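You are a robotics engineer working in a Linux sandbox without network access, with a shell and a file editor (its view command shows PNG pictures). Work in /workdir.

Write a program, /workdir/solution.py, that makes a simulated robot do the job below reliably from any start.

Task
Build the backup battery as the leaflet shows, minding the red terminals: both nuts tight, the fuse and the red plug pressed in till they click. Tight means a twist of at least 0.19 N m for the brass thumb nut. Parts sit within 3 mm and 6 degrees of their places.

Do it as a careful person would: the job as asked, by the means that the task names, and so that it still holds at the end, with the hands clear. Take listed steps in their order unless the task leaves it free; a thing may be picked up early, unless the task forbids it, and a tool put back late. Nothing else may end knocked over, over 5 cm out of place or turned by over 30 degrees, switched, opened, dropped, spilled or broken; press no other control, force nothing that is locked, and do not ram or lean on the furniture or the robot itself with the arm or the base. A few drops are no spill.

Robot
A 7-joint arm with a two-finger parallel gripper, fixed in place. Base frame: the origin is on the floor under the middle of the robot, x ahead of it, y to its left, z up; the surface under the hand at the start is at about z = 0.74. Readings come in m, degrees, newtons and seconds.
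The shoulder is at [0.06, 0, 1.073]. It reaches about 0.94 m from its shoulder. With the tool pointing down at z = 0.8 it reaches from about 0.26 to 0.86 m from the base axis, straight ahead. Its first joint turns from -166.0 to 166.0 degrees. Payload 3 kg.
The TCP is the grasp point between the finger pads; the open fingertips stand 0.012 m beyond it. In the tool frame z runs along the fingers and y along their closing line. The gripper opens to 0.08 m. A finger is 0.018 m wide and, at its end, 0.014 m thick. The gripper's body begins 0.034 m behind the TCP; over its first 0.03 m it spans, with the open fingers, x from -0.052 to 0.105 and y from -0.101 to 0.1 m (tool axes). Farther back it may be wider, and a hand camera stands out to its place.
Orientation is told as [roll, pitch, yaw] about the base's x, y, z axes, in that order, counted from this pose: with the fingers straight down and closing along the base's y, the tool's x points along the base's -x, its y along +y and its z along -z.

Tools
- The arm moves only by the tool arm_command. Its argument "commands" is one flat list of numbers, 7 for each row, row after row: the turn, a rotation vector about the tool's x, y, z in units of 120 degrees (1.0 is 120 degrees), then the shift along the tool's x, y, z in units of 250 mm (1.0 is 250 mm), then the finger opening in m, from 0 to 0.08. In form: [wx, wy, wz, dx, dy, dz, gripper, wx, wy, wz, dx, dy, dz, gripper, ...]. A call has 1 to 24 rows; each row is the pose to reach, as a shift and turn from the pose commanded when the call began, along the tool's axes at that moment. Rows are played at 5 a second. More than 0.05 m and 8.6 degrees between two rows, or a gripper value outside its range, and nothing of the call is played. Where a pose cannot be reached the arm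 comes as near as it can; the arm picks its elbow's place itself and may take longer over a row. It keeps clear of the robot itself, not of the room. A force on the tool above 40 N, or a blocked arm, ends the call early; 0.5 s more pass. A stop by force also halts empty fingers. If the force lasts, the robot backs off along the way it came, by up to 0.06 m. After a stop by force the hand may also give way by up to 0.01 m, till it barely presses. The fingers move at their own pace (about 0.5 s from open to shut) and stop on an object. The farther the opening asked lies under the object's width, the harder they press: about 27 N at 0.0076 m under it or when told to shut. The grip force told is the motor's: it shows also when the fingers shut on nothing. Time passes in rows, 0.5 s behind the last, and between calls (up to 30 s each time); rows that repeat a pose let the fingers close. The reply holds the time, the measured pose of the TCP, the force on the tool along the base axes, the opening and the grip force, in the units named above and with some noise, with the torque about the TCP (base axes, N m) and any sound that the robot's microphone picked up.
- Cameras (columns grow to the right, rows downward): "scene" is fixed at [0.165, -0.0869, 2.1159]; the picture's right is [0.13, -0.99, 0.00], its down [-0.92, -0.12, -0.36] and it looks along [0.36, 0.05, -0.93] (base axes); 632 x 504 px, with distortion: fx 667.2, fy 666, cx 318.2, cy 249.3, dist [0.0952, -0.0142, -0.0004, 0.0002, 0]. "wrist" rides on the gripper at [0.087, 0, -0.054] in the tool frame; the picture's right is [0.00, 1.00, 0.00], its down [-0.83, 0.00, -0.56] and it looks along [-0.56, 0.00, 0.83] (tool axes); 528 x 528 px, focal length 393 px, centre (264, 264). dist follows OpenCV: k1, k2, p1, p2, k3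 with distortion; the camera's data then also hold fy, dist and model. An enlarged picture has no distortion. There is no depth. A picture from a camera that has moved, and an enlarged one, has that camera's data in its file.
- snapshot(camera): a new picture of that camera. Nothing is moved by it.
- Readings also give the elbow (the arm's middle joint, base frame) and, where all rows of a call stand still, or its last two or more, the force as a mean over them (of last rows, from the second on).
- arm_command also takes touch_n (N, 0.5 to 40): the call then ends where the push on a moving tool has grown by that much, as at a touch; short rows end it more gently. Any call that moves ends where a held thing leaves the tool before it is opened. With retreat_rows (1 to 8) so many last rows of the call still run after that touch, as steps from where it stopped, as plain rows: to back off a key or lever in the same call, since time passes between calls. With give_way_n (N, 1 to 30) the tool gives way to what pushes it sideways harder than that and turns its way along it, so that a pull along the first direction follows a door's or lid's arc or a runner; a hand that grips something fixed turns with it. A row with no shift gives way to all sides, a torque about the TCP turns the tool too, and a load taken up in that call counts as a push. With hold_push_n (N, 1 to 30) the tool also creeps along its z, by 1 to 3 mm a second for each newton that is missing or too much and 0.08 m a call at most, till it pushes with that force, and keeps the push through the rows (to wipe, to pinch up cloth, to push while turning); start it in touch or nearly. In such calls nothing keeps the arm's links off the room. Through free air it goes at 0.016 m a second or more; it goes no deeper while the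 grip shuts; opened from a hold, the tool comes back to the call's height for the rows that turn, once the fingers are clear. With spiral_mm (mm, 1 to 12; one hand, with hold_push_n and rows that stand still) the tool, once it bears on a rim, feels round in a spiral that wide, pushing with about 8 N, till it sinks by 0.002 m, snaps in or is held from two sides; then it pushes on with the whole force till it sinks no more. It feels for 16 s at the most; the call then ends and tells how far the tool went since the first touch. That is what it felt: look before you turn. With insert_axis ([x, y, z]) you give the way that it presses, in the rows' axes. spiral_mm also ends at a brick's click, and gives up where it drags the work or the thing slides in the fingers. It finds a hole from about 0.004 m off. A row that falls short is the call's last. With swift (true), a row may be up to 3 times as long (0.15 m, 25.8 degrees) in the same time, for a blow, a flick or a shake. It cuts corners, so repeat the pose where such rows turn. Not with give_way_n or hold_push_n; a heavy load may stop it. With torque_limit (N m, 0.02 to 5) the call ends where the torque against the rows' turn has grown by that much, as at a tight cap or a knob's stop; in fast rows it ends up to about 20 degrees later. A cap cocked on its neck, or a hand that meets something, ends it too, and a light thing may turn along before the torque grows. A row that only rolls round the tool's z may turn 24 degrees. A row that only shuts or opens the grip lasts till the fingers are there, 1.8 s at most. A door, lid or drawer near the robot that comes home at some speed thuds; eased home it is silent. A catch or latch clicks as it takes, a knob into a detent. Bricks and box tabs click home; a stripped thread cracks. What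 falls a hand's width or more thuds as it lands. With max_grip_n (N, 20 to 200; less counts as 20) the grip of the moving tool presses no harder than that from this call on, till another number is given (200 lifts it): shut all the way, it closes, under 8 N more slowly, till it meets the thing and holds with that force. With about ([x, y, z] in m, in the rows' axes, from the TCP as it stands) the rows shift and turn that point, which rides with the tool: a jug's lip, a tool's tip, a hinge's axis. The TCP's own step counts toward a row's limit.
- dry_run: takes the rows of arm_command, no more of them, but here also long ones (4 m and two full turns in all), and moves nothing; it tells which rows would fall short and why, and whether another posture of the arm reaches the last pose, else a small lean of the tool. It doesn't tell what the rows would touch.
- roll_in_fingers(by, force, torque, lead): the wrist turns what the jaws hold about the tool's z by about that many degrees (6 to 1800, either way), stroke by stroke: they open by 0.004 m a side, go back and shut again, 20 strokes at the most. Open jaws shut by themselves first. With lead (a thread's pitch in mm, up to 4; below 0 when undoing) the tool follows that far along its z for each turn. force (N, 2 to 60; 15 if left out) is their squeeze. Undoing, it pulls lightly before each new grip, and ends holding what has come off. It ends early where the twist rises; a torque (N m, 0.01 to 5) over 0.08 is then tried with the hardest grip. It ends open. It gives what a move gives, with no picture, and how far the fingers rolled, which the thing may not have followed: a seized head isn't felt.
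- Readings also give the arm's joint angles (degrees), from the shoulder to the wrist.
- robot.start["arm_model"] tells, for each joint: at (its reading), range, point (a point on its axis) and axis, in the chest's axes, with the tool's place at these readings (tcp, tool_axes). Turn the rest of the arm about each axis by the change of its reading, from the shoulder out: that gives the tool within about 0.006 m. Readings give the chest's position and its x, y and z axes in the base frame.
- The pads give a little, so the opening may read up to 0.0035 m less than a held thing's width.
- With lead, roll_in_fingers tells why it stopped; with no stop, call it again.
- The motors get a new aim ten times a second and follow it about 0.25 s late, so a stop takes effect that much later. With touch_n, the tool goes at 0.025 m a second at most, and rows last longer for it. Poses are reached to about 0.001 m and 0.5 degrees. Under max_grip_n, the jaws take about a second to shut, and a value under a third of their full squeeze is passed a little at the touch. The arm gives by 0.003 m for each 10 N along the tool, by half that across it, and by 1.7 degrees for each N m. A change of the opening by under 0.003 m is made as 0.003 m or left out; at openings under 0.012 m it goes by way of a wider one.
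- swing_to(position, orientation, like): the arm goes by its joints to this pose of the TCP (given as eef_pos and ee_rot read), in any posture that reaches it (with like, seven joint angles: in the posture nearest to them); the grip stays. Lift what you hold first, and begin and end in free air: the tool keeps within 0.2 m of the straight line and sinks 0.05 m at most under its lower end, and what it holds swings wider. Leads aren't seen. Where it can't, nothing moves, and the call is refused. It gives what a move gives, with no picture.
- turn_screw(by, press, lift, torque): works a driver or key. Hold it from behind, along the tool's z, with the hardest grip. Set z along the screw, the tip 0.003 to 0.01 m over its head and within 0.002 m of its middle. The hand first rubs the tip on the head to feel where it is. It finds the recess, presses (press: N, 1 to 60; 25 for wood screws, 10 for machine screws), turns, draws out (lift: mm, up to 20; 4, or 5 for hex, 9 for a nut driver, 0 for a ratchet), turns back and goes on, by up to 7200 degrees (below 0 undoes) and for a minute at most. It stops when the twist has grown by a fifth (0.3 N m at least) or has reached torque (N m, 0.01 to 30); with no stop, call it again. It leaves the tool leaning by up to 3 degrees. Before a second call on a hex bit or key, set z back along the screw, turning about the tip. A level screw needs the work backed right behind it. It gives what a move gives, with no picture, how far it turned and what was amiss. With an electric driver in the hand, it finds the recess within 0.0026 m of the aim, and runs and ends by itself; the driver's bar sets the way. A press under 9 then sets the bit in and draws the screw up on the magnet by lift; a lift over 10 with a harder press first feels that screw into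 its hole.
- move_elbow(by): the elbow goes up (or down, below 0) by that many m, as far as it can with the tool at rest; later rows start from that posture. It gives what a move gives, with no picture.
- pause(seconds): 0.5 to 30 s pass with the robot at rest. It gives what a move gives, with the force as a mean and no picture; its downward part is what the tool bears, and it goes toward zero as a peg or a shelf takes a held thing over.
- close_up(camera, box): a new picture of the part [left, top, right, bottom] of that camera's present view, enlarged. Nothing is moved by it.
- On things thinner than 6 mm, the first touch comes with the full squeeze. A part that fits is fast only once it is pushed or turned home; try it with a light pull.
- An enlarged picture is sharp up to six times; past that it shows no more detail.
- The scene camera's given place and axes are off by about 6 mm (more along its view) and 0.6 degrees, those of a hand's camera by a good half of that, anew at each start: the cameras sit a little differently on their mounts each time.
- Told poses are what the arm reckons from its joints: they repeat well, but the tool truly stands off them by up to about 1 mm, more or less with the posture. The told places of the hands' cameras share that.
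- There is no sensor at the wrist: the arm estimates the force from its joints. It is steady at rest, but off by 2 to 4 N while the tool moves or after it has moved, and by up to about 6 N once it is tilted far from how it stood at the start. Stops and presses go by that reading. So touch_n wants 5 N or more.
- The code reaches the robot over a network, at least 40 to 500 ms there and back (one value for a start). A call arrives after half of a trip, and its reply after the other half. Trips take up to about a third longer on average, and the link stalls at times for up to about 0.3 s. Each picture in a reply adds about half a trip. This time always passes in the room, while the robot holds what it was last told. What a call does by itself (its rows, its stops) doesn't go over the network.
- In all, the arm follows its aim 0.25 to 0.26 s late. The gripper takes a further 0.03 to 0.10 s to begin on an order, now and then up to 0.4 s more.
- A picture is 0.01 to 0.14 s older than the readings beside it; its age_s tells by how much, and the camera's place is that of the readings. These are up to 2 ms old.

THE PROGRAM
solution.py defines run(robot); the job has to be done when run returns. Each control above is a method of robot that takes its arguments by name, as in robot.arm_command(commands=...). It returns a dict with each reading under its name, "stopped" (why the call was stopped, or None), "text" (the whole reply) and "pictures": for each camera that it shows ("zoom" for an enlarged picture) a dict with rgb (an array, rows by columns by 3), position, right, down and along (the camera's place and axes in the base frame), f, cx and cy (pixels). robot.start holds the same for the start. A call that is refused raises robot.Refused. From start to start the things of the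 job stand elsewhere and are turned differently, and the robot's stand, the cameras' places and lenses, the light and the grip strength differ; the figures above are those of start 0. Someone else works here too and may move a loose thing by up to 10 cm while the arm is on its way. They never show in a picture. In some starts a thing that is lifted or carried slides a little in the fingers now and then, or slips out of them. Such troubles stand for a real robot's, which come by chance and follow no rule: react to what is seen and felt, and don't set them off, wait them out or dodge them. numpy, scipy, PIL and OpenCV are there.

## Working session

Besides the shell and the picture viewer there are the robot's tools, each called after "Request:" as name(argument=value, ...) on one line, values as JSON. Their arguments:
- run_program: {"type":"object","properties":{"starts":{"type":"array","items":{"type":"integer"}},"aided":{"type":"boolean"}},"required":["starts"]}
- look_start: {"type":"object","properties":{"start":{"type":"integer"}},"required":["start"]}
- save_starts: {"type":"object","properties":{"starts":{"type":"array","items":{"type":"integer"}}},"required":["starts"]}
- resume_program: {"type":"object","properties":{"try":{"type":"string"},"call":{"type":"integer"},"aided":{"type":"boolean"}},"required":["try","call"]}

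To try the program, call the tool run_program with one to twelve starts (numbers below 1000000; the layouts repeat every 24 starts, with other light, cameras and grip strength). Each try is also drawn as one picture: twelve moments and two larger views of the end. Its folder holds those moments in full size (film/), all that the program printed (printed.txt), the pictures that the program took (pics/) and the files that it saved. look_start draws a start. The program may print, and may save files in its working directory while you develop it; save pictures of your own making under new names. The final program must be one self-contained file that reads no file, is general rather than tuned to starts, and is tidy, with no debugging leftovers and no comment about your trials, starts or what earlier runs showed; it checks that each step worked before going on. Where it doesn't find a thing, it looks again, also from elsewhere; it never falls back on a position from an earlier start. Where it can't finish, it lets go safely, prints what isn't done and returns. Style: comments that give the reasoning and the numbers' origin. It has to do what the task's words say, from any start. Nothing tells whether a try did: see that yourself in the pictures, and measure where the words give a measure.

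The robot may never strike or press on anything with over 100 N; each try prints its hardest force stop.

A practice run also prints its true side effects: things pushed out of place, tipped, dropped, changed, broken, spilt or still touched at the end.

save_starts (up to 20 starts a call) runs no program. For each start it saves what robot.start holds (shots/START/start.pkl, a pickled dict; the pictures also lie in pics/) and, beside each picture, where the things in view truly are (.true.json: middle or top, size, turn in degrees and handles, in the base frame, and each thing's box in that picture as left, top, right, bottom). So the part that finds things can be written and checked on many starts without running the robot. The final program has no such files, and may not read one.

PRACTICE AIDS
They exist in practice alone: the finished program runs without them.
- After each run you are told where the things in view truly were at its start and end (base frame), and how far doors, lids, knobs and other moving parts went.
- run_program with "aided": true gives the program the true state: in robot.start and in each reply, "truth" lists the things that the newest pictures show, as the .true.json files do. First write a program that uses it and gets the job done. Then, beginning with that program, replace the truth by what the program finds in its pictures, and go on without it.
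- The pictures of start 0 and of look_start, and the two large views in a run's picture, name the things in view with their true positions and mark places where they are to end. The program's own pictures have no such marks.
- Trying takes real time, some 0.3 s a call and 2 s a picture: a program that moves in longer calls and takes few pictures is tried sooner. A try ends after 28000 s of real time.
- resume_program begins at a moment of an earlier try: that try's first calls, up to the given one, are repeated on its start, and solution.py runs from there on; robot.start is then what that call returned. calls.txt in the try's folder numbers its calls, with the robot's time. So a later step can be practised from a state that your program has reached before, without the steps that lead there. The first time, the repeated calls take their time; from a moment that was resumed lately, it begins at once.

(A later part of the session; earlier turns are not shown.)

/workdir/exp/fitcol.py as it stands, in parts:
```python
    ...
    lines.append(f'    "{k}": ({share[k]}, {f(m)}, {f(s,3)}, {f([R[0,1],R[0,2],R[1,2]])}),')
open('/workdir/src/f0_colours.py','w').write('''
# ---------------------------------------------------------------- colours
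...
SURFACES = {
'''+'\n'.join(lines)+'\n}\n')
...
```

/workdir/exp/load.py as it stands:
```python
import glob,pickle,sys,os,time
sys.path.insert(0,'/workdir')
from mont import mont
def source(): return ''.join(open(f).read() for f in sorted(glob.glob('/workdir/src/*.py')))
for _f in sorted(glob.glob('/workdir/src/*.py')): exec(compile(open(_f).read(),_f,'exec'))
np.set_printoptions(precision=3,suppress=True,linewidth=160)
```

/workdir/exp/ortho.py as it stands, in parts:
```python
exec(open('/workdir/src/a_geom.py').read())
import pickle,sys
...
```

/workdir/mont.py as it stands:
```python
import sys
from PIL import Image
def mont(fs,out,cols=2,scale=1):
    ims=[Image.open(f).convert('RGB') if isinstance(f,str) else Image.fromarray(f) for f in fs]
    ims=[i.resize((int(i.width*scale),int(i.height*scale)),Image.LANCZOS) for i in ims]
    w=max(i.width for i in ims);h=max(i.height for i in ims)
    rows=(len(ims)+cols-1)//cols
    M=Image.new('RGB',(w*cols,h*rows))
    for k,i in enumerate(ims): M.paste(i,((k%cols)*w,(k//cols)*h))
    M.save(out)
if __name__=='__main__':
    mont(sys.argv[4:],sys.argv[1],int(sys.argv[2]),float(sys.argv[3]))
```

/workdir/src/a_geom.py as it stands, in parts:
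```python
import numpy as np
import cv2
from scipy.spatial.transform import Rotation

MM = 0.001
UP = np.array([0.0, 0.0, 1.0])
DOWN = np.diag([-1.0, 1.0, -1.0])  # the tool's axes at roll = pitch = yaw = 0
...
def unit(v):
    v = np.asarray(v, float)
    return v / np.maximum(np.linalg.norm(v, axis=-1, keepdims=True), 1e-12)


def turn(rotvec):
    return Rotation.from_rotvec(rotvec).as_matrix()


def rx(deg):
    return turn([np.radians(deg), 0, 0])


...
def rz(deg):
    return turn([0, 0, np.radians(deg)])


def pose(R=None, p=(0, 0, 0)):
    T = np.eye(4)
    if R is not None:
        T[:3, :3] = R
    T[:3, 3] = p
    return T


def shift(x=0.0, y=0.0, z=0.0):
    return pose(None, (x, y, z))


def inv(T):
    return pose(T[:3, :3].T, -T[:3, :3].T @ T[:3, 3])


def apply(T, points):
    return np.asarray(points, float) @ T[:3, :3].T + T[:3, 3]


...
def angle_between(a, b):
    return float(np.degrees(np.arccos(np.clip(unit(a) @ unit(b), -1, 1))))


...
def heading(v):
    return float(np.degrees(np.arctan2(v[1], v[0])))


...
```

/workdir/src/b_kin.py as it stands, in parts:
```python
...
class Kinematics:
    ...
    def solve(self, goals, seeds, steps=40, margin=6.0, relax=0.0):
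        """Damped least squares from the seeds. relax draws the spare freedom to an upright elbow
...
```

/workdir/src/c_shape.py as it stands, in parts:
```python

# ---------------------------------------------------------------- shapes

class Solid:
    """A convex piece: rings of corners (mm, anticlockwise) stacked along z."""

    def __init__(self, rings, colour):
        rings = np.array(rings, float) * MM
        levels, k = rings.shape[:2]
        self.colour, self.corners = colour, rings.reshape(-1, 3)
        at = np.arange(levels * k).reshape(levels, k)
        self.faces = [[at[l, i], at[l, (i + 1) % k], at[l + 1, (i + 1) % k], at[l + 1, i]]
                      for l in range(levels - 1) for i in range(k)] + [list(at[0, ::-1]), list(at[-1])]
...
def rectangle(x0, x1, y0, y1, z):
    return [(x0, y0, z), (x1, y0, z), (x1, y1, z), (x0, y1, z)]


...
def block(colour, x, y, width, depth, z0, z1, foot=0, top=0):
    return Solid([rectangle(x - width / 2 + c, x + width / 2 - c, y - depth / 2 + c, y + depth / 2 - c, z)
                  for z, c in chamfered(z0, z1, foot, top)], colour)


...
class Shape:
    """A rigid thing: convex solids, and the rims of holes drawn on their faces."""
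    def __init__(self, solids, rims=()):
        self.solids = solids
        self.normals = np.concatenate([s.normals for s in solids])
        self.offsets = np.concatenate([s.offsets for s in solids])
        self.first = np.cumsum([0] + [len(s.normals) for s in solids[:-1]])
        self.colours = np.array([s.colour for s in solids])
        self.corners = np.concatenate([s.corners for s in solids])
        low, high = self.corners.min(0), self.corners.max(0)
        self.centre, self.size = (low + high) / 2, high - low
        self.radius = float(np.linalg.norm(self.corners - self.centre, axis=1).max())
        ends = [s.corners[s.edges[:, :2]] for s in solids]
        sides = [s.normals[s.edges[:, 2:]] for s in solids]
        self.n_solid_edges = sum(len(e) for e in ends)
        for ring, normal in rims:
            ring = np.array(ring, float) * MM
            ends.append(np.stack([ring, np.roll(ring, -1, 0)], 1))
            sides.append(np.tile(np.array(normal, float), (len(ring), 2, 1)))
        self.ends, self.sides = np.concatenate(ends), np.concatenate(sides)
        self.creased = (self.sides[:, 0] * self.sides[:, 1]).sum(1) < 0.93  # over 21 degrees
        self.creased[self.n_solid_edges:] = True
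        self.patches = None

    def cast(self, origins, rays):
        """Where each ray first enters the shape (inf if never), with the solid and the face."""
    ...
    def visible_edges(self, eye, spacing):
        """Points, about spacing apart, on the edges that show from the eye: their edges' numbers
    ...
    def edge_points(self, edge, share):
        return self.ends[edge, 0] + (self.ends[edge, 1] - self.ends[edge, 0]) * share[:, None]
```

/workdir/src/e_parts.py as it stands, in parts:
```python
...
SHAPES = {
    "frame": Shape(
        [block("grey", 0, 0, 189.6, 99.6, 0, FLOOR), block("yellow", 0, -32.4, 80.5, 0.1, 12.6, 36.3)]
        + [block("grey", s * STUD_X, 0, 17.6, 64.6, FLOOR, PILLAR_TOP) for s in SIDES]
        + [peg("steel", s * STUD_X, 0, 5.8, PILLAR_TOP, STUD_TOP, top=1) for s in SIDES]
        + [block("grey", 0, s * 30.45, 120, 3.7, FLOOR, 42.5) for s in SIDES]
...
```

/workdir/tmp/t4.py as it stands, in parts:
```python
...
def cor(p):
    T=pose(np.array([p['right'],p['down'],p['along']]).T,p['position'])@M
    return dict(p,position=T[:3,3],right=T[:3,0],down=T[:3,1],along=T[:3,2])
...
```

View /workdir/tmp/a.png

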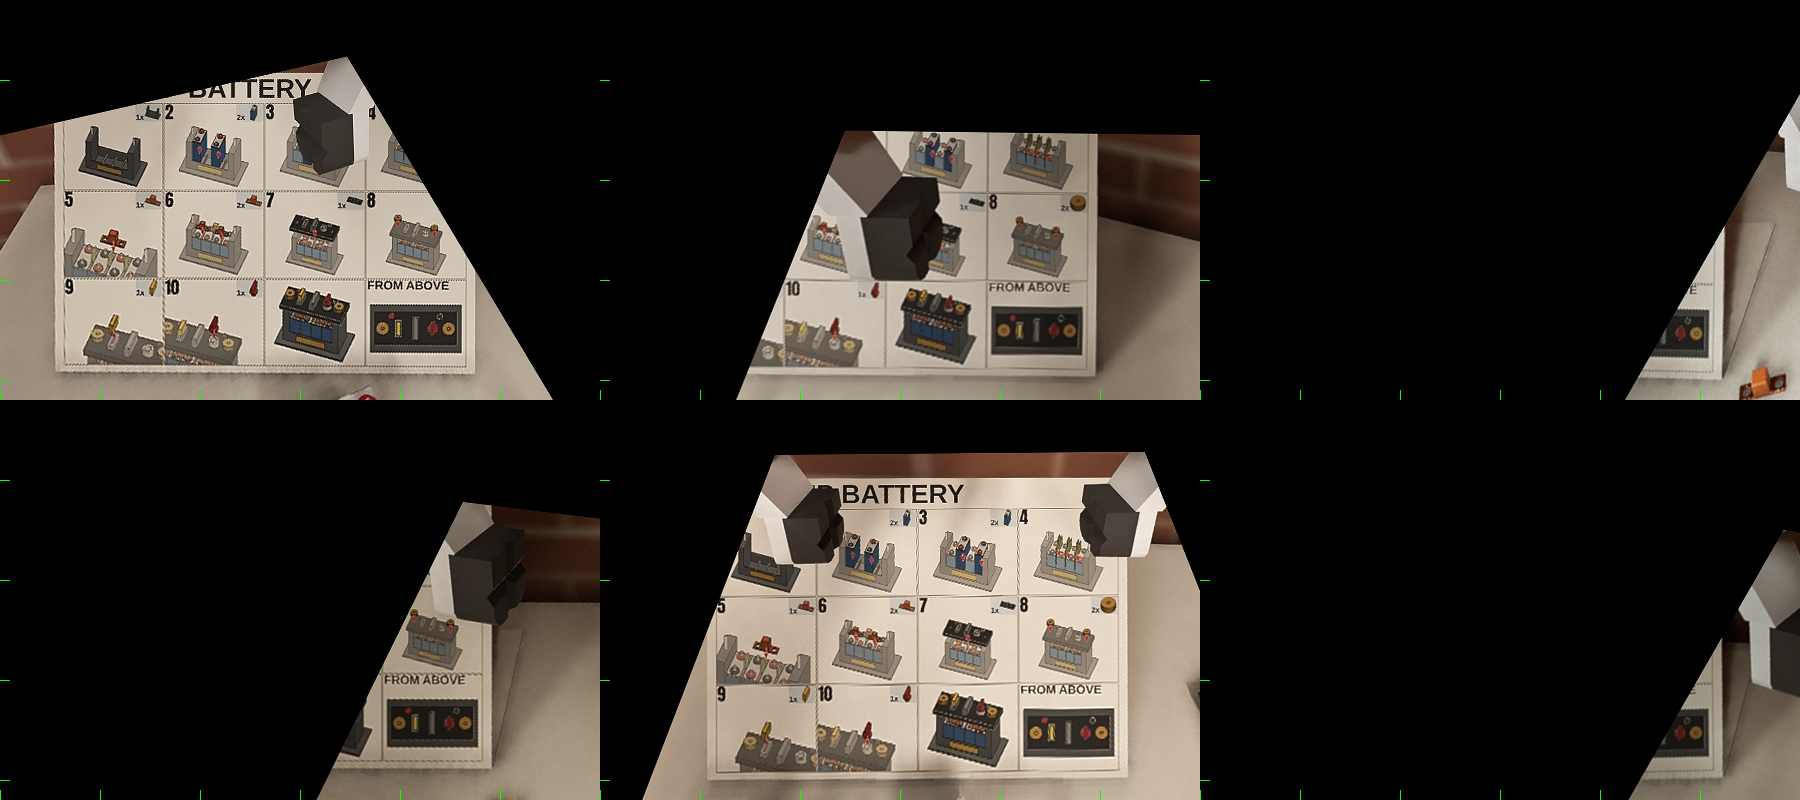

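```bash
cd /workdir; python3 - <<'EOF'
import re
s=open('src/a_geom.py').read()
s=s.replace('''import numpy as np
import cv2
from scipy.spatial.transform import Rotation

MM = 0.001
''','''import itertools
from functools import cached_property

import cv2
import numpy as np
from scipy import ndimage
from scipy.spatial import ConvexHull
from scipy.spatial.transform import Rotation

MM = 0.001
TABLE = 0.74
''')
s=s.replace('''def pose(R=None, p=(0, 0, 0)):
    T = np.eye(4)
    if R is not None:
        T[:3, :3] = R
    T[:3, 3] = p
    return T


def shift(x=0.0, y=0.0, z=0.0):
    return pose(None, (x, y, z))


def inv(T):
    return pose(T[:3, :3].T, -T[:3, :3].T @ T[:3, 3])
''','''def tipping(a, b):
    """The shortest turn that takes direction a to direction b."""
    return Rotation.align_vectors([b], [a])[0].as_matrix()


def pose(R=np.eye(3), p=(0, 0, 0)):
    """A 4 x 4 pose, or a stack of them."""
    T = np.zeros(np.broadcast_shapes(np.shape(R)[:-2], np.shape(p)[:-1]) + (4, 4))
    T[..., :3, :3], T[..., :3, 3], T[..., 3, 3] = R, p, 1
    return T


def shift(x=0.0, y=0.0, z=0.0):
    return pose(p=(x, y, z))


def nudge(x):
    """The pose for a turn x[:3] (rad) and a shift x[3:] (m)."""
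    return pose(turn(x[:3]), x[3:6])


inv = np.linalg.inv
''')
open('src/a_geom.py','w').write(s)

s=open('src/c_shape.py').read()
s=s.replace('''# ---------------------------------------------------------------- shapes
''','''# ---------------------------------------------------------------- shapes

def spiral(count):
    """So many directions, spread evenly."""
    z, a = 1 - (2 * np.arange(count) + 1) / count, np.arange(count) * np.pi * (3 - 5 ** 0.5)
    return np.stack([np.sqrt(1 - z * z) * np.cos(a), np.sqrt(1 - z * z) * np.sin(a), z], 1)


DIRECTIONS = spiral(200)

''')
s=s.replace('''        self.patches = None

''','''        self.hull = ConvexHull(self.corners)
        self.tips = self.corners[self.hull.vertices] - self.centre

    @cached_property
    def rests(self):
        """The turns that lay the shape on each of the large faces of its hull."""
        normals, offsets = self.hull.equations[:, :3], self.hull.equations[:, 3]
        exits = (DIRECTIONS @ normals.T / -(offsets + normals @ self.centre)).argmax(1)
        _, face, count = np.unique(normals[exits].round(3) + 0.0, axis=0, return_index=True, return_counts=True)
        return np.array([tipping(n, -UP) for n in normals[exits[face[count >= 3]]]])

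    @cached_property
    def patches(self):
        """Some 300 surface points, their colours, and the area that each shows to the DIRECTIONS."""
        fans = [np.array([s.corners[[f[0], f[i], f[i + 1]]] for f in s.faces for i in range(1, len(f) - 1)])
                for s in self.solids]
        spans = [np.cross(t[:, 1] - t[:, 0], t[:, 2] - t[:, 0]) / 2 for t in fans]
        totals = np.array([np.linalg.norm(s, axis=1).sum() for s in spans])
        counts = np.ceil(360 * totals ** 0.7 / (totals ** 0.7).sum()).astype(int)  # small solids get extra
        points, normals = [], []
        for t, span, total, n in zip(fans, spans, totals, counts):
            k = np.searchsorted(np.cumsum(np.linalg.norm(span, axis=1)), (np.arange(n) + 0.5) / n * total)
            u, v = np.sqrt((np.arange(n) + 0.5) * 0.755 % 1)[:, None], ((np.arange(n) + 0.5) * 0.57 % 1)[:, None]
            points.append(t[k, 0] * (1 - u) + t[k, 1] * u * (1 - v) + t[k, 2] * u * v)
            normals.append(unit(span[k]))
        points, normals = np.concatenate(points), np.concatenate(normals)
        shown = np.clip(DIRECTIONS @ normals.T, 0, None) * np.repeat(totals / counts, counts)
        for d, row in zip(DIRECTIONS, shown):
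            live = row > 0
            row[live] *= np.isinf(self.cast((points + 0.05 * MM * normals)[live], np.tile(d, (live.sum(), 1)))[0])
        keep = shown.any(0)
        return points[keep], np.repeat(self.colours, counts)[keep], shown[:, keep]

''')
s+='''

class Thing:
    """A shape at a pose."""

    def __init__(self, name, shape, T):
        self.name, self.shape, self.T = name, shape, T

    @property
    def middle(self):
        return apply(self.T, self.shape.centre)

    @property
    def lift(self):
        """The height of its lowest point over the table."""
        return float(apply(self.T, self.shape.corners)[:, 2].min()) - TABLE

    def at(self, T):
        return Thing(self.name, self.shape, T)
'''
open('src/c_shape.py','w').write(s)
EOF
mv src/f0_colours.py src/c0_colours.py; mv src/c_shape.py src/c1_shape.py; mv src/e_parts.py src/c2_parts.py; sed -i 's#src/f0_colours.py#src/c0_colours.py#' exp/fitcol.py
cat > src/d_view.py <<'EOF'


# ---------------------------------------------------------------- pictures

class Optics:
    """What all pictures of the hand camera share."""

    def __init__(self):
        self.mount = np.eye(4)  # the camera's true pose in the axes of its told one
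        self.white = None  # the colour of the table top


class View:
    """One picture of the hand camera. cover is what rode with the hand: the fingers and their load."""

    CELL = 2  # colours are judged on squares of this many pixels

    def __init__(self, picture, optics, cover=()):
        self.rgb, self.optics, self.cover = picture["rgb"], optics, list(cover)
        self.size = np.array(self.rgb.shape[1::-1])
        axes = np.array([picture["right"], picture["down"], picture["along"]], float).T
        self.told = pose(Rotation.from_matrix(axes).as_matrix(), picture["position"])
        self.f, self.middle = float(picture["f"]), np.array([picture["cx"], picture["cy"]], float)
        self.depth = self.claim = None

    @property
    def camera(self):
        return self.told @ self.optics.mount

    @property
    def eye(self):
        return self.camera[:3, 3]

    def pixels(self, local):
        """Points in the camera's axes -> pixels; a pixel's middle is at its number + 0.5."""
        return local[..., :2] / np.maximum(local[..., 2:], 1e-3) * self.f + self.middle

    def project(self, points):
        return self.pixels(apply(inv(self.camera), points))

    def rays(self, uv):
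        """Rays through pixels, in the base frame, scaled to unit depth."""
        xy = (np.asarray(uv, float) - self.middle) / self.f
        return np.concatenate([xy, np.ones_like(xy[..., :1])], -1) @ self.camera[:3, :3].T

    def inside(self, uv, border=0.0):
        return ((uv >= border) & (uv < self.size - border)).all(-1)

    @cached_property
    def likeness(self):
        """For each of the SURFACES, how much likelier each square is under it than at large: -1 to 1."""
        light = cv2.resize(self.rgb.astype(np.float32), tuple(self.size // self.CELL),
                           interpolation=cv2.INTER_AREA) / self.optics.white
        q = np.log(light + 0.05)
        x = np.stack([q[..., 0] - q[..., 1], q[..., 2] - q[..., 1], q.max(-1)], -1)
        densities = []
        for _, middle, spread, (uv, ul, vl) in SURFACES.values():
            root = np.linalg.cholesky(np.outer(spread, spread) * [[1, uv, ul], [uv, 1, vl], [ul, vl, 1]])
            densities.append((1 + (((x - middle) @ inv(root).T) ** 2).sum(-1) / 3) ** -3 / np.prod(np.diag(root)))
        mixture = np.tensordot([s[0] for s in SURFACES.values()], densities, 1)
        return (np.clip(np.log(densities / mixture), -2, 2) / 2).astype(np.float32)

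    def paint(self, things):
        """Note where the known things stand in the picture, and how well they explain it there."""
        self.depth = np.full(self.likeness.shape[1:], np.inf, np.float32)
        self.claim = np.zeros_like(self.depth)
        for thing in self.cover + list(things):
            self.add(thing)

    def add(self, thing):
        eye = apply(inv(thing.T), self.eye)
        for solid in thing.shape.solids:
            uv = self.project(apply(thing.T, solid.corners)) / self.CELL
            (u0, v0), (u1, v1) = np.clip([uv.min(0), uv.max(0) + 1], 0, self.depth.shape[::-1]).astype(int)
            if u1 > u0 and v1 > v0:
                grid = (np.stack(np.meshgrid(np.arange(u0, u1), np.arange(v0, v1)), -1) + 0.5) * self.CELL
                toward = self.rays(grid) @ (thing.T[:3, :3] @ solid.normals.T) + 1e-12
                t = (solid.offsets - solid.normals @ eye) / toward
                enter, leave = np.where(toward < 0, t, 0).max(-1), np.where(toward > 0, t, np.inf).min(-1)
                area = np.s_[v0:v1, u0:u1]
                front = (enter < leave) & (enter < self.depth[area])
                self.depth[area][front] = enter[front]
                self.claim[area][front] = self.likeness[SURFACE_NUMBER[solid.colour]][area][front].clip(0)

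    def lookup(self, local):
        """For points in the camera's axes: their squares' numbers, and which are in plain sight."""
        uv = self.pixels(local) / self.CELL
        rows, columns = self.depth.shape
        u, v = uv[..., 0], uv[..., 1]
        inside = (u >= 0) & (u < columns) & (v >= 0) & (v < rows)
        square = np.where(inside, v.astype(int) * columns + u.astype(int), 0)
        return square, inside & (local[..., 2] < self.depth.ravel()[square] + 3 * MM)

    @cached_property
    def smooth(self):
        # The root evens out the contrast between dark and bright parts.
        return cv2.GaussianBlur(np.sqrt((self.rgb.astype(np.float32) + 4) / 255), (0, 0), 0.8)

    def steps(self, uv, normal, reach, count=4):
        """The strongest colour steps on short lines through uv: their offsets (px) and strengths."""
        offsets = np.arange(-reach - 2, reach + 3.0)
        line = uv[:, None] + offsets[:, None] * normal[:, None] - 0.5
        profile = 0
        for aside in (-2, 0, 2):
            at = (line + aside * normal[:, None, ::-1] * (1, -1)).astype(np.float32)
            profile = profile + cv2.remap(self.smooth, at[..., 0], at[..., 1], cv2.INTER_LINEAR,
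                                          borderMode=cv2.BORDER_REPLICATE) / 3
        slope = np.linalg.norm(profile[:, 2:] - profile[:, :-2], axis=2)
        before, here, after = slope[:, :-2], slope[:, 1:-1], slope[:, 2:]
        peak = np.where((here > before) & (here >= after), here, 0)
        place = offsets[2:-2] + 0.5 * (before - after) / np.minimum(before - 2 * here + after, -1e-6)
        best = np.argsort(-peak, axis=1)[:, :count]
        return np.take_along_axis(place, best, 1), np.take_along_axis(peak, best, 1)


# ---------------------------------------------------------------- fitting edges

def hidden(points, eye, others):
    """Which points lie behind one of the other things."""
    result = np.zeros(len(points), bool)
    rays, distance = unit(points - eye), np.linalg.norm(points - eye, axis=1)
    for other in others:
        near = (np.linalg.norm(np.cross(rays, other.middle - eye), axis=1) < other.shape.radius) & ~result
        if near.any():
            depth = other.shape.cast(apply(inv(other.T), eye), rays[near] @ other.T[:3, :3])[0]
            result[near] = depth < distance[near] - MM
    return result


class Outline:
    """The edges of a thing that one view should show, and the steps found within reach (m) of them."""

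    FAINT = 0.02  # a step this small is about three times the pictures' grain

    def __init__(self, thing, view, reach, others, count=400):
        shape, T, self.view = thing.shape, thing.T, view
        self.scale = np.linalg.norm(thing.middle - view.eye) / view.f  # m per pixel
        self.points = np.zeros((0, 3))
        if not view.inside(view.project(thing.middle), -shape.radius / self.scale):
            return
        edge, share = shape.visible_edges(apply(inv(T), view.eye), max(3 * self.scale, 20 * shape.radius / count))
        world = apply(T, shape.edge_points(edge, share))
        keep = view.inside(view.project(world), 4)
        keep[keep] = ~hidden(world[keep], view.eye, view.cover + [o for o in others if o is not thing])
        if keep.sum() < 5:
            return
        self.edge, self.share = edge[keep], share[keep]
        self.points, self.uv = shape.edge_points(self.edge, self.share), view.project(world[keep])
        along = unit(shape.ends[self.edge, 1] - shape.ends[self.edge, 0])
        self.normal = unit(view.project(apply(T, self.points + along * 0.1 * MM)) - self.uv)[:, ::-1] * (1, -1)
        self.found, strength = view.steps(self.uv, self.normal, int(np.clip(reach / self.scale, 3, 60)))
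        strength = np.where(strength > 0.15 * strength[:, :1], strength, 0)
        self.strength = strength ** 2 / (strength ** 2 + (2 * self.FAINT) ** 2) * (strength > self.FAINT)

    def moved(self, local):
        """How far (m) the edges have gone along their lines, with the thing at local in the camera's axes."""
        return ((self.view.pixels(apply(local, self.points)) - self.uv) * self.normal).sum(1) * self.scale

    def match(self, moved, spread):
        """The way (m) from each edge to its likeliest step, and the belief in that."""
        spread = max(spread, 0.7 * self.scale)
        way = self.found * self.scale - moved[:, None]
        belief = self.strength / (1 + (way / spread) ** 2 / 2) ** 2
        best = belief.argmax(1)[:, None]
        return np.take_along_axis(way, best, 1)[:, 0], np.take_along_axis(belief, best, 1)[:, 0]


# How far a fit may plausibly move a thing: turns (degrees), then shifts (mm).
ANYHOW = (15, 15, 15, 10, 10, 10)
ON_TABLE = (0.01, 0.01, 15, 10, 10, 0.01)
MOUNT_SLACK = (0.5, 0.5, 0.5, 4, 4, 4)  # as the camera's data are said to be off


def adjust(things, views, others, spreads, slack, axes=np.eye(3), calibrate=False):
    """Move the things till their edges lie on those in the views, from coarse spreads (mm) to fine.
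    slack counts along the axes. With calibrate the camera's mount is fitted too.
    Returns for each thing the share of its edges that were found."""
    optics = views[0].optics
    slack = np.reshape([MOUNT_SLACK if calibrate else (1e-6,) * 6] + [slack] * len(things), (-1, 2, 3))
    stiffness = (slack * [[np.pi / 180], [MM]]).ravel() ** -2.0
    x = np.zeros(len(stiffness))
    mount = optics.mount
    pivots = [pose(axes, thing.middle) for thing in things]
    rest = [inv(pivot) @ thing.T for pivot, thing in zip(pivots, things)]
    probes = [nudge(e) for e in np.eye(6) * 1e-5]
    for spread in np.array(spreads) * MM:
        terms = []
        for (i, thing), view in itertools.product(enumerate(things), views):
            outline = Outline(thing, view, 3 * spread, others)
            if len(outline.points):
                C, A = inv(view.camera), pivots[i] @ nudge(x[6 * i + 6:6 * i + 12])
                J = [outline.moved(inv(p) @ C @ thing.T) for p in probes]
                J += [outline.moved(C @ A @ p @ rest[i]) for p in probes]
                # Neighbouring edge points err alike, so one view counts as 30 points at most.
                weight = min(1, 30 / len(outline.points)) / ((0.2 * MM) ** 2 + (0.6 * outline.scale) ** 2)
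                terms.append((i, outline, np.array(J).T / 1e-5, np.r_[0:6, 6 * i + 6:6 * i + 12], weight))
        for _ in range(4):
            H, b, beliefs = np.diag(stiffness), -stiffness * x, [[np.zeros(10)] for _ in things]
            for i, outline, J, columns, weight in terms:
                way, belief = outline.match(outline.moved(inv(outline.view.camera) @ things[i].T), spread)
                H[np.ix_(columns, columns)] += weight * J.T @ (J * belief[:, None])
                b[columns] += weight * J.T @ (belief * way)
                beliefs[i].append(belief)
            x += np.linalg.solve(H, b)
            optics.mount = mount @ nudge(x[:6]) if calibrate else mount
            for i, thing in enumerate(things):
                thing.T = pivots[i] @ nudge(x[6 * i + 6:6 * i + 12]) @ rest[i]
    return [float(np.concatenate(b).mean()) for b in beliefs]
EOF
echo 'SURFACE_NUMBER = {name: k for k, name in enumerate(SURFACES)}' >> src/c0_colours.py
sed -i "s/+'\\\\n}\\\\n')/+'\\\\n}\\\\nSURFACE_NUMBER = {name: k for k, name in enumerate(SURFACES)}\\\\n')/" exp/fitcol.py; tail -3 exp/fitcol.py
cat > src/e_search.py <<'EOF'


# ---------------------------------------------------------------- finding things

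def agreement(shape, poses, views):
    """For each pose, the area (m^2, over the views) whose colours speak for it less the area that
    speaks against it, and the whole area that would show. The views have to be painted."""
    points, colours, shown = shape.patches
    layer = np.array([SURFACE_NUMBER[c] for c in colours])
    score, area = np.zeros(len(poses)), np.zeros(len(poses))
    for view in views:
        local = inv(view.camera) @ poses
        R, t = local[:, :3, :3], local[:, :3, 3]
        toward = -((R @ shape.centre + t)[:, None] @ R)[:, 0]
        square, seen = view.lookup(points @ R.transpose(0, 2, 1) + t[:, None])
        weight = shown[(toward @ DIRECTIONS.T).argmax(1)] * seen
        fit = view.likeness.ravel()[layer * view.depth.size + square] - view.claim.ravel()[square]
        score += (weight * fit.clip(-1)).sum(1)
        area += weight.sum(1)
    return score, area


def nearest_views(views, point, count):
    """The views that show the point from nearest by, as far as it is in plain sight."""
    def merit(view):
        local = apply(inv(view.camera), point + 25 * MM * spiral(12))
        return view.lookup(local)[1].mean() ** 2 * view.f / np.linalg.norm(local[0])
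    return sorted(views, key=merit, reverse=True)[:count]


def leads(shape, views, grid):
    """Places in the grid, best first, where all views that see them show the shape's main colour."""
    _, colours, shown = shape.patches
    colour = max(set(colours), key=lambda c: shown[:, colours == c].sum() / SURFACES[c][0] ** 0.5)
    votes, voters = np.zeros(grid.shape[:3]), np.full(grid.shape[:3], 0.7)
    for view in views:
        square, seen = view.lookup(apply(inv(view.camera), grid))
        votes += seen * (view.likeness[SURFACE_NUMBER[colour]] - view.claim).clip(0).ravel()[square]
        voters += seen
    step = grid[1, 0, 0, 0] - grid[0, 0, 0, 0]
    evidence = ndimage.gaussian_filter((votes / voters) ** 2, max(0.6, 0.2 * shape.radius / step), mode="constant")
    peaks = (evidence == ndimage.maximum_filter(evidence, 2 * int(0.7 * shape.radius / step) + 1)) & (evidence > 0.02)
    return grid[peaks][np.argsort(-evidence[peaks])]


def laid(shape, R, xy, lift):
    """Poses with these turns, the middle over xy and the lowest point lift above the table."""
    height = TABLE + lift - (R[:, 2] @ shape.tips.T).min(1)
    return pose(R, np.column_stack([xy, height]) - R @ shape.centre)


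def search(shape, views, lead, rng, rests):
    """The pose near the lead that the colours agree with best: random poses on the rests first,
    then the best ten are each improved by ever smaller random changes."""
    n, chains, brood = 1200, 10, 30
    R = turn(rng.uniform(-np.pi, np.pi, (n, 1)) * UP) @ rests[rng.integers(len(rests), size=n)]
    xy = lead[:2] + rng.normal(size=(n, 2)) * 0.25 * shape.radius
    lift = (lead[2] - TABLE + (R[:, 2] @ shape.tips.T).min(1) + rng.normal(size=n) * 5 * MM).clip(0)
    lift *= rng.random(n) < 0.3
    best = np.argsort(-agreement(shape, laid(shape, R, xy, lift), views)[0])[:chains]
    for size in np.geomspace(1, 0.1, 14):
        R, xy, lift = (np.repeat(a[best], brood, 0) for a in (R, xy, lift))
        change = rng.normal(size=(len(R), 6)) * size * (rng.random((len(R), 6)) < (0.3, 0.3, 0.7, 0.7, 0.7, 0.3))
        change[::brood] = 0
        R = turn(change[:, :3] * 0.3) @ R
        xy, lift = xy + change[:, 3:5] * 0.2 * shape.radius, (lift + change[:, 5] * 0.2 * shape.radius).clip(0)
        score = agreement(shape, laid(shape, R, xy, lift), views)[0]
        best = score.reshape(chains, brood).argmax(1) + brood * np.arange(chains)
    return laid(shape, R, xy, lift)[score.argmax()]


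def landmarks(views):
    """Points in space that two of the views both show."""
    sift, features, points = cv2.SIFT_create(1500), [], [np.zeros((0, 3))]
    for view in views:
        keys, looks = sift.detectAndCompute(cv2.cvtColor(view.rgb, cv2.COLOR_RGB2GRAY), None)
        if len(keys) > 2:
            features.append((view.eye, unit(view.rays([np.add(k.pt, 0.5) for k in keys])), looks))
    for (a, rays_a, looks_a), (b, rays_b, looks_b) in itertools.combinations(features, 2):
        pairs = [(m.queryIdx, m.trainIdx) for m, second in cv2.BFMatcher().knnMatch(looks_a, looks_b, k=2)
                 if m.distance < 0.8 * second.distance]
        i, j = np.array(pairs, int).reshape(-1, 2).T
        u, v = rays_a[i], rays_b[j]
        n = np.cross(u, v)
        s, t = ((np.cross(b - a, w) * n).sum(1, keepdims=True) / ((n * n).sum(1, keepdims=True) + 1e-12)
                for w in (v, u))
        meet = (np.linalg.norm(a + s * u - b - t * v, axis=1) < 6 * MM) & (np.linalg.norm(n, axis=1) > 0.14)
        points.append((a + s * u)[meet & (np.minimum(s, t)[:, 0] > 0.1)])
    return np.concatenate(points)


def find_leaflet(views):
    """The leaflet, an A3 card that leans back by 30 degrees, from the print on it; None if it isn't seen."""
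    points = landmarks(views)
    points = points[(points[:, 2] > TABLE + 0.015) & (points[:, 2] < TABLE + 0.27)]
    if len(points) < 20:
        return None
    attitudes = turn(np.radians(np.arange(0, 360, 0.5))[:, None] * UP) @ rx(-30)
    depths = np.sort(attitudes[:, :, 1] @ points.T, axis=1)
    counts = np.array([np.searchsorted(d, d + 8 * MM) - np.arange(len(d)) for d in depths])
    k, first = np.unravel_index(counts.argmax(), counts.shape)
    if counts[k, first] < 20:
        return None
    R, local = attitudes[k], points @ attitudes[k]
    local = local[np.abs(local[:, 1] - depths[k, first] - 4 * MM) < 4.1 * MM]
    left, right = np.percentile(local[:, 0], (1, 99))
    middle = R @ ((left + right) / 2, np.median(local[:, 1]), 0)
    # The print spans 385 mm; what wasn't seen of it may lie on either side. The stand is behind the card.
    width = 425 + max(0, 385 - (right - left) / MM)
    return Thing("leaflet", Shape([block("table", 0, 29, width, 60, 0, 305)]),
                 pose(R, middle + R[:, 2] * (TABLE - middle[2]) / R[2, 2]))
EOF
cat > src/f_hand.py <<'EOF'


# ---------------------------------------------------------------- the hand
# In mm and in the tool's axes, from the robot's description and from pictures of the hand.

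FINGER = Shape([block("black", 0, 7.25, 18, 14.5, -6.5, 12),
                Solid([rectangle(-10.5, 10.5, 17, 26, -23.5), rectangle(-10.5, 10.5, 7, 15.5, -6.5)], "white"),
                block("white", 0, 18.5, 21, 15, -34.5, -23.5)])


def fingers(T, opening):
    return [Thing("finger", FINGER, T @ pose(rz(a)) @ shift(y=opening / 2)) for a in (0, 180)]
EOF
cat > tmp/t.py <<'EOF'
exec(open('/workdir/exp/load.py').read())
for n,s in SHAPES.items():
    t=time.time();p=s.patches;print(n,len(p[0]),round(time.time()-t,2),[tuple(np.round(R[2],2)+0) for R in s.rests.tolist()].__repr__().replace('np.float64',''))
EOF
python3 tmp/t.py
```

```text
SURFACES = {
'''+'\n'.join(lines)+'\n}\nSURFACE_NUMBER = {name: k for k, name in enumerate(SURFACES)}\n')
print('\n'.join(lines))
frame 324 0.06 [((0.99), (0.0), (-0.14)), ((0.0), (0.99), (-0.14)), ((0.0), (0.75), (-0.66)), ((0.0), (0.0), (1.0)), ((0.0), (-0.75), (-0.66)), ((0.0), (-0.99), (-0.14)), ((-0.98), (0.0), (-0.17)), ((-0.99), (0.0), (-0.14))]
cell 280 0.05 [((1.0), (0.0), (0.0)), ((0.78), (0.0), (-0.63)), ((0.0), (1.0), (0.0)), ((0.0), (0.0), (1.0)), ((0.0), (-1.0), (0.0)), ((-0.78), (0.0), (-0.63)), ((-1.0), (0.0), (0.0))]
divider 358 0.02 [((1.0), (0.0), (0.0)), ((0.0), (1.0), (0.0)), ((-1.0), (0.0), (0.0))]
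link 321 0.02 [((0.8), (0.0), (-0.6)), ((0.0), (1.0), (0.0)), ((0.0), (0.0), (1.0)), ((0.0), (0.0), (-1.0)), ((0.0), (-1.0), (0.0)), ((-0.71), (0.0), (-0.71)), ((-0.8), (0.0), (-0.6))]
lid 322 0.05 [((0.6), (0.0), (0.8)), ((0.3), (0.0), (-0.95)), ((0.0), (1.0), (0.0)), ((0.0), (0.91), (-0.42)), ((0.0), (0.47), (0.88)), ((0.0), (0.0), (1.0)), ((0.0), (0.0), (-1.0)), ((0.0), (-0.91), (-0.42)), ((0.0), (-0.94), (0.35)), ((0.0), (-1.0), (0.0)), ((-0.27), (0.0), (-0.96)), ((-0.29), (0.06), (-0.95)), ((-0.29), (-0.06), (-0.95)), ((-0.6), (0.0), (0.8))]
nut 310 0.02 [((0.99), (0.13), (0.0)), ((0.99), (-0.13), (0.0)), ((0.92), (0.38), (0.0)), ((0.92), (-0.38), (0.0)), ((0.79), (0.61), (0.0)), ((0.79), (-0.61), (0.0)), ((0.61), (0.79), (0.0)), ((0.61), (-0.79), (0.0)), ((0.58), (-0.08), (0.81)), ((0.38), (0.92), (0.0)), ((0.38), (-0.92), (0.0)), ((0.23), (-0.54), (0.81)), ((0.13), (0.99), (0.0)), ((0.13), (-0.99), (0.0)), ((0.0), (0.0), (1.0)), ((0.0), (0.0), (-1.0)), ((-0.13), (0.99), (0.0)), ((-0.13), (-0.99), (0.0)), ((-0.23), (-0.54), (0.81)), ((-0.38), (0.92), (0.0)), ((-0.38), (-0.92), (0.0)), ((-0.61), (0.79), (0.0)), ((-0.61), (-0.79), (0.0)), ((-0.79), (0.61), (0.0)), ((-0.79), (-0.61), (0.0)), ((-0.92), (0.38), (0.0)), ((-0.92), (-0.38), (0.0)), ((-0.99), (0.13), (0.0)), ((-0.99), (-0.13), (0.0))]
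fuse 343 0.02 [((1.0), (0.0), (0.0)), ((0.95), (0.0), (0.32)), ((0.0), (1.0), (0.0)), ((0.0), (0.94), (0.35)), ((0.0), (0.0), (-1.0)), ((0.0), (-0.94), (0.35)), ((0.0), (-1.0), (0.0)), ((-0.95), (0.0), (0.32)), ((-1.0), (0.0), (0.0))]
plug 315 0.03 [((0.97), (0.13), (-0.22)), ((0.97), (-0.13), (-0.22)), ((0.95), (0.0), (-0.31)), ((0.92), (0.38), (-0.05)), ((0.89), (0.46), (0.0)), ((0.89), (-0.46), (0.0)), ((0.74), (0.57), (0.35)), ((0.74), (-0.57), (0.35)), ((0.0), (1.0), (0.0)), ((0.0), (0.87), (0.49)), ((0.0), (0.0), (1.0)), ((0.0), (0.0), (-1.0)), ((0.0), (-0.87), (0.49)), ((0.0), (-1.0), (0.0)), ((-0.71), (0.0), (-0.71)), ((-0.74), (0.57), (0.35)), ((-0.74), (-0.57), (0.35)), ((-0.89), (0.46), (0.0)), ((-0.89), (-0.46), (0.0)), ((-0.92), (0.38), (-0.05)), ((-0.95), (0.0), (-0.31))]
holder 360 0.01 [((1.0), (0.0), (0.0)), ((0.0), (1.0), (0.0)), ((0.0), (0.0), (1.0)), ((0.0), (0.0), (-1.0)), ((0.0), (-1.0), (0.0)), ((-1.0), (0.0), (0.0))]
rack 325 0.03 [((0.89), (0.0), (-0.45)), ((0.0), (1.0), (0.0)), ((0.0), (0.0), (1.0)), ((0.0), (0.0), (-1.0)), ((0.0), (-1.0), (0.0)), ((-0.89), (0.0), (-0.45)), ((-1.0), (0.0), (0.0))]
rail 312 0.02 [((0.0), (1.0), (0.0)), ((0.0), (0.37), (-0.93)), ((0.0), (0.0), (1.0)), ((0.0), (0.0), (-1.0)), ((0.0), (-0.37), (-0.93)), ((0.0), (-1.0), (0.0)), ((-1.0), (0.0), (0.0))]
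stand 345 0.02 [((0.99), (0.0), (-0.12)), ((0.0), (1.0), (0.0)), ((0.0), (0.0), (1.0)), ((0.0), (0.0), (-1.0)), ((0.0), (-1.0), (0.0)), ((-0.99), (0.0), (-0.12))]
```

```bash
cd /workdir; cat > exp/dev.py <<'EOF'
TRUE={'battery frame':'frame','blue battery cell':'cell','green cell divider':'divider','orange cell link':'link','black battery lid':'lid','brass thumb nut':'nut','yellow fuse':'fuse','red isolator plug':'plug','link board':'rail','fuse block':'holder','lid rest':'stand'}
def draw(view,things,others=(),scale=1):
    im=cv2.resize(view.rgb,None,fx=scale,fy=scale,interpolation=cv2.INTER_CUBIC)
    for th in things:
        o=Outline(th,view,.001,others,count=1500)
        if len(o.points):
            for u in o.uv*scale: im[int(u[1]),int(u[0])]=(0,255,0) if th.shape.colours[0]!='green' else (255,0,255)
    return im
def versus(th,truth):
    c=[t for t in truth if TRUE.get(t['name'])==th.name]
    tilt=angle_between(th.T[:3,2],UP)
    s=f"{th.name:7s} {th.middle.round(3)} yaw {heading(th.T[:3,0]):5.0f} tilt {tilt:4.0f} lift {th.lift*1e3:4.1f}"
    if c:
        t=min(c,key=lambda t:np.linalg.norm(th.middle-t['centre']))
        s+=f" | err {((th.middle-t['centre'])*1e3).round(1)} yaw {t['yaw']:.0f} tilt {t['tilt']}"
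    return s
EOF
cat > tmp/t.py <<'EOF'
exec(open('/workdir/exp/load.py').read());exec(open('/workdir/exp/dev.py').read())
def white_of(views):
    px=np.concatenate([v.rgb[::4,::4].reshape(-1,3) for v in views]).astype(np.float32)
    g=px[:,1];px=px[(g>np.percentile(g,65))&(g<np.percentile(g,95))]
    return np.median(px,0)
SHAPES['full']=Shape(SHAPES['rack'].solids+[block("green",40*k,0,2.6,w,a,b) for k in (-1,0,1) for w,a,b in ((55,6,81),(16,81,106))])
I=np.eye(3)[None]
for S in map(int,sys.argv[1:]):
    vs,truth=pickle.load(open(f'tmp/survey_{S}.pkl','rb'))
    op=Optics();views=[View(v['pic'],op,fingers(v['T'],.08)) for v in vs[:-1]];op.white=white_of(views)
    t0=time.time();leaf=find_leaflet(views);things=[leaf]
    for v in views: v.paint(things)
    print('start',S,'paint',time.time()-t0)
    grid=np.stack(np.meshgrid(np.arange(0,1,.007),np.arange(-.6,1,.007),TABLE+np.array([.008,.02,.035,.05]),indexing='ij'),-1)
    rng=np.random.default_rng(0)
    for name,count in (('frame',1),('cell',4),('full',1),('lid',1),('fuse',1),('plug',1),('link',3),('stand',1),('rail',1),('holder',1),('nut',2)):
        shape=SHAPES[name];t0=time.time()
        rests=I if name in('frame','full','stand','rail','holder') else np.concatenate([shape.rests,I.repeat(len(shape.rests)//3,0)])
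        res=[]
        for lead in leads(shape,views,grid)[:count+2]:
            vv=nearest_views(views,lead,4)
            T=search(shape,vv,lead,rng,rests);th=Thing(name,shape,T)
            q=adjust([th],vv,things,(3,2,1.2),ANYHOW)[0]
            sc,ar=agreement(shape,th.T[None],vv)
            res.append((sc[0],sc[0]/(ar[0]+1e-9),q,th))
        res.sort(key=lambda r:-r[0])
        for k,(sc,ag,q,th) in enumerate(res):
            if k<count:
                print(f'{sc*1e4:6.1f} {ag:5.2f} {q:4.2f}',versus(th,truth));things.append(th)
                for v in views: v.add(th)
            elif k==count: print(f'      next {sc*1e4:6.1f} {ag:5.2f} {q:4.2f}',th.middle,round(time.time()-t0,1),'s')
    vv=nearest_views(views,things[1].middle,6)
    mont([draw(v,things,things,2) for v in vv],'tmp/a.png',3,.66)
EOF
python3 tmp/t.py 31
```

```text
start 31 paint 1.2218098640441895
 620.4  0.85 0.46 frame   [ 0.634 -0.003  0.818] yaw   -92 tilt    0 lift -4.2 | err [ 1.1  1.2 -2.9] yaw -93 tilt 0
      next   28.0  0.41 0.15 [0.168 0.238 0.85 ] 1.2 s
  85.9  0.64 0.44 cell    [0.605 0.324 0.787] yaw    55 tilt    2 lift -4.8 | err [128.7 212.2  -3.3] yaw -93 tilt 0
  84.1  0.65 0.41 cell    [0.746 0.072 0.788] yaw    27 tilt    0 lift -2.9 | err [ 1.9 -0.1 -2.2] yaw 30 tilt 0
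  81.7  0.69 0.50 cell    [0.478 0.112 0.788] yaw   -92 tilt    2 lift -3.6 | err [ 2.  -0.1 -2.3] yaw -93 tilt 0
  44.9  0.44 0.42 cell    [0.445 0.01  0.79 ] yaw  -155 tilt    2 lift -1.9 | err [-1.2  0.  -0.4] yaw -155 tilt 0
      next    3.3  0.18 0.16 [0.633 0.933 0.794] 1.6 s
 247.0  0.71 0.41 full    [0.706 0.242 0.794] yaw  -103 tilt    2 lift -0.9
 308.6  0.85 0.47 lid     [ 0.802 -0.252  0.764] yaw  -175 tilt   28 lift -3.6 | err [ 0.5  3.3 -3.6] yaw -175 tilt 27
      next   14.3  0.46 0.23 [0.387 0.983 0.797] 1.2 s
  22.4  0.76 0.47 fuse    [ 0.722 -0.094  0.741] yaw  -157 tilt   89 lift -3.5 | err [-0.4 -0.2 -2.6] yaw -107 tilt 90
      next   -0.5 -0.03 0.27 [0.807 0.259 0.762] 1.1 s
  26.2  0.75 0.45 plug    [ 0.494 -0.076  0.746] yaw  -116 tilt   95 lift -3.5 | err [ 0.6  1.6 -2.9] yaw -65 tilt 108
      next    2.1  0.78 0.00 [0.822 0.156 0.76 ] 1.1 s
  16.2  0.75 0.14 link    [0.816 0.703 0.752] yaw   113 tilt  114 lift -2.6 | err [310.6 655.1  -0.7] yaw 56 tilt 0
  12.6  0.82 0.07 link    [0.609 0.724 0.758] yaw  -101 tilt  123 lift  3.3 | err [104.  676.    4.8] yaw 56 tilt 0
  12.4  0.99 0.07 link    [0.616 0.802 0.748] yaw  -137 tilt  137 lift -5.9 | err [111.1 753.5  -5. ] yaw 56 tilt 0
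      next   12.4  0.99 0.08 [0.603 0.856 0.756] 1.7 s
 380.9  0.95 0.45 stand   [ 0.728 -0.269  0.751] yaw   -91 tilt    0 lift -4.8
      next  335.5  0.89 0.50 [ 0.728 -0.268  0.753] 1.2 s
 201.1  0.90 0.66 rail    [ 0.533 -0.166  0.748] yaw     7 tilt    1 lift -0.2 | err [-1.9  1.3  1. ] yaw -83 tilt 0
      next   87.5  0.39 0.13 [ 0.617 -0.273  0.757] 1.1 s
 156.7  0.93 0.53 holder  [ 0.616 -0.269  0.743] yaw   -89 tilt    1 lift -5.2
      next   11.9  0.30 0.23 [0.718 0.715 0.77 ] 1.1 s
  13.3  0.61 0.37 nut     [ 0.433 -0.16   0.747] yaw  -134 tilt   63 lift -5.7 | err [ 2.1  0.8 -0.5] yaw -38 tilt 0
  12.1  0.53 0.33 nut     [ 0.517 -0.007  0.75 ] yaw   -61 tilt  177 lift  1.2 | err [ 1.4 -0.4  2.3] yaw -89 tilt 0
      next    4.2  0.43 0.08 [0.611 0.927 0.752] 1.3 s
```

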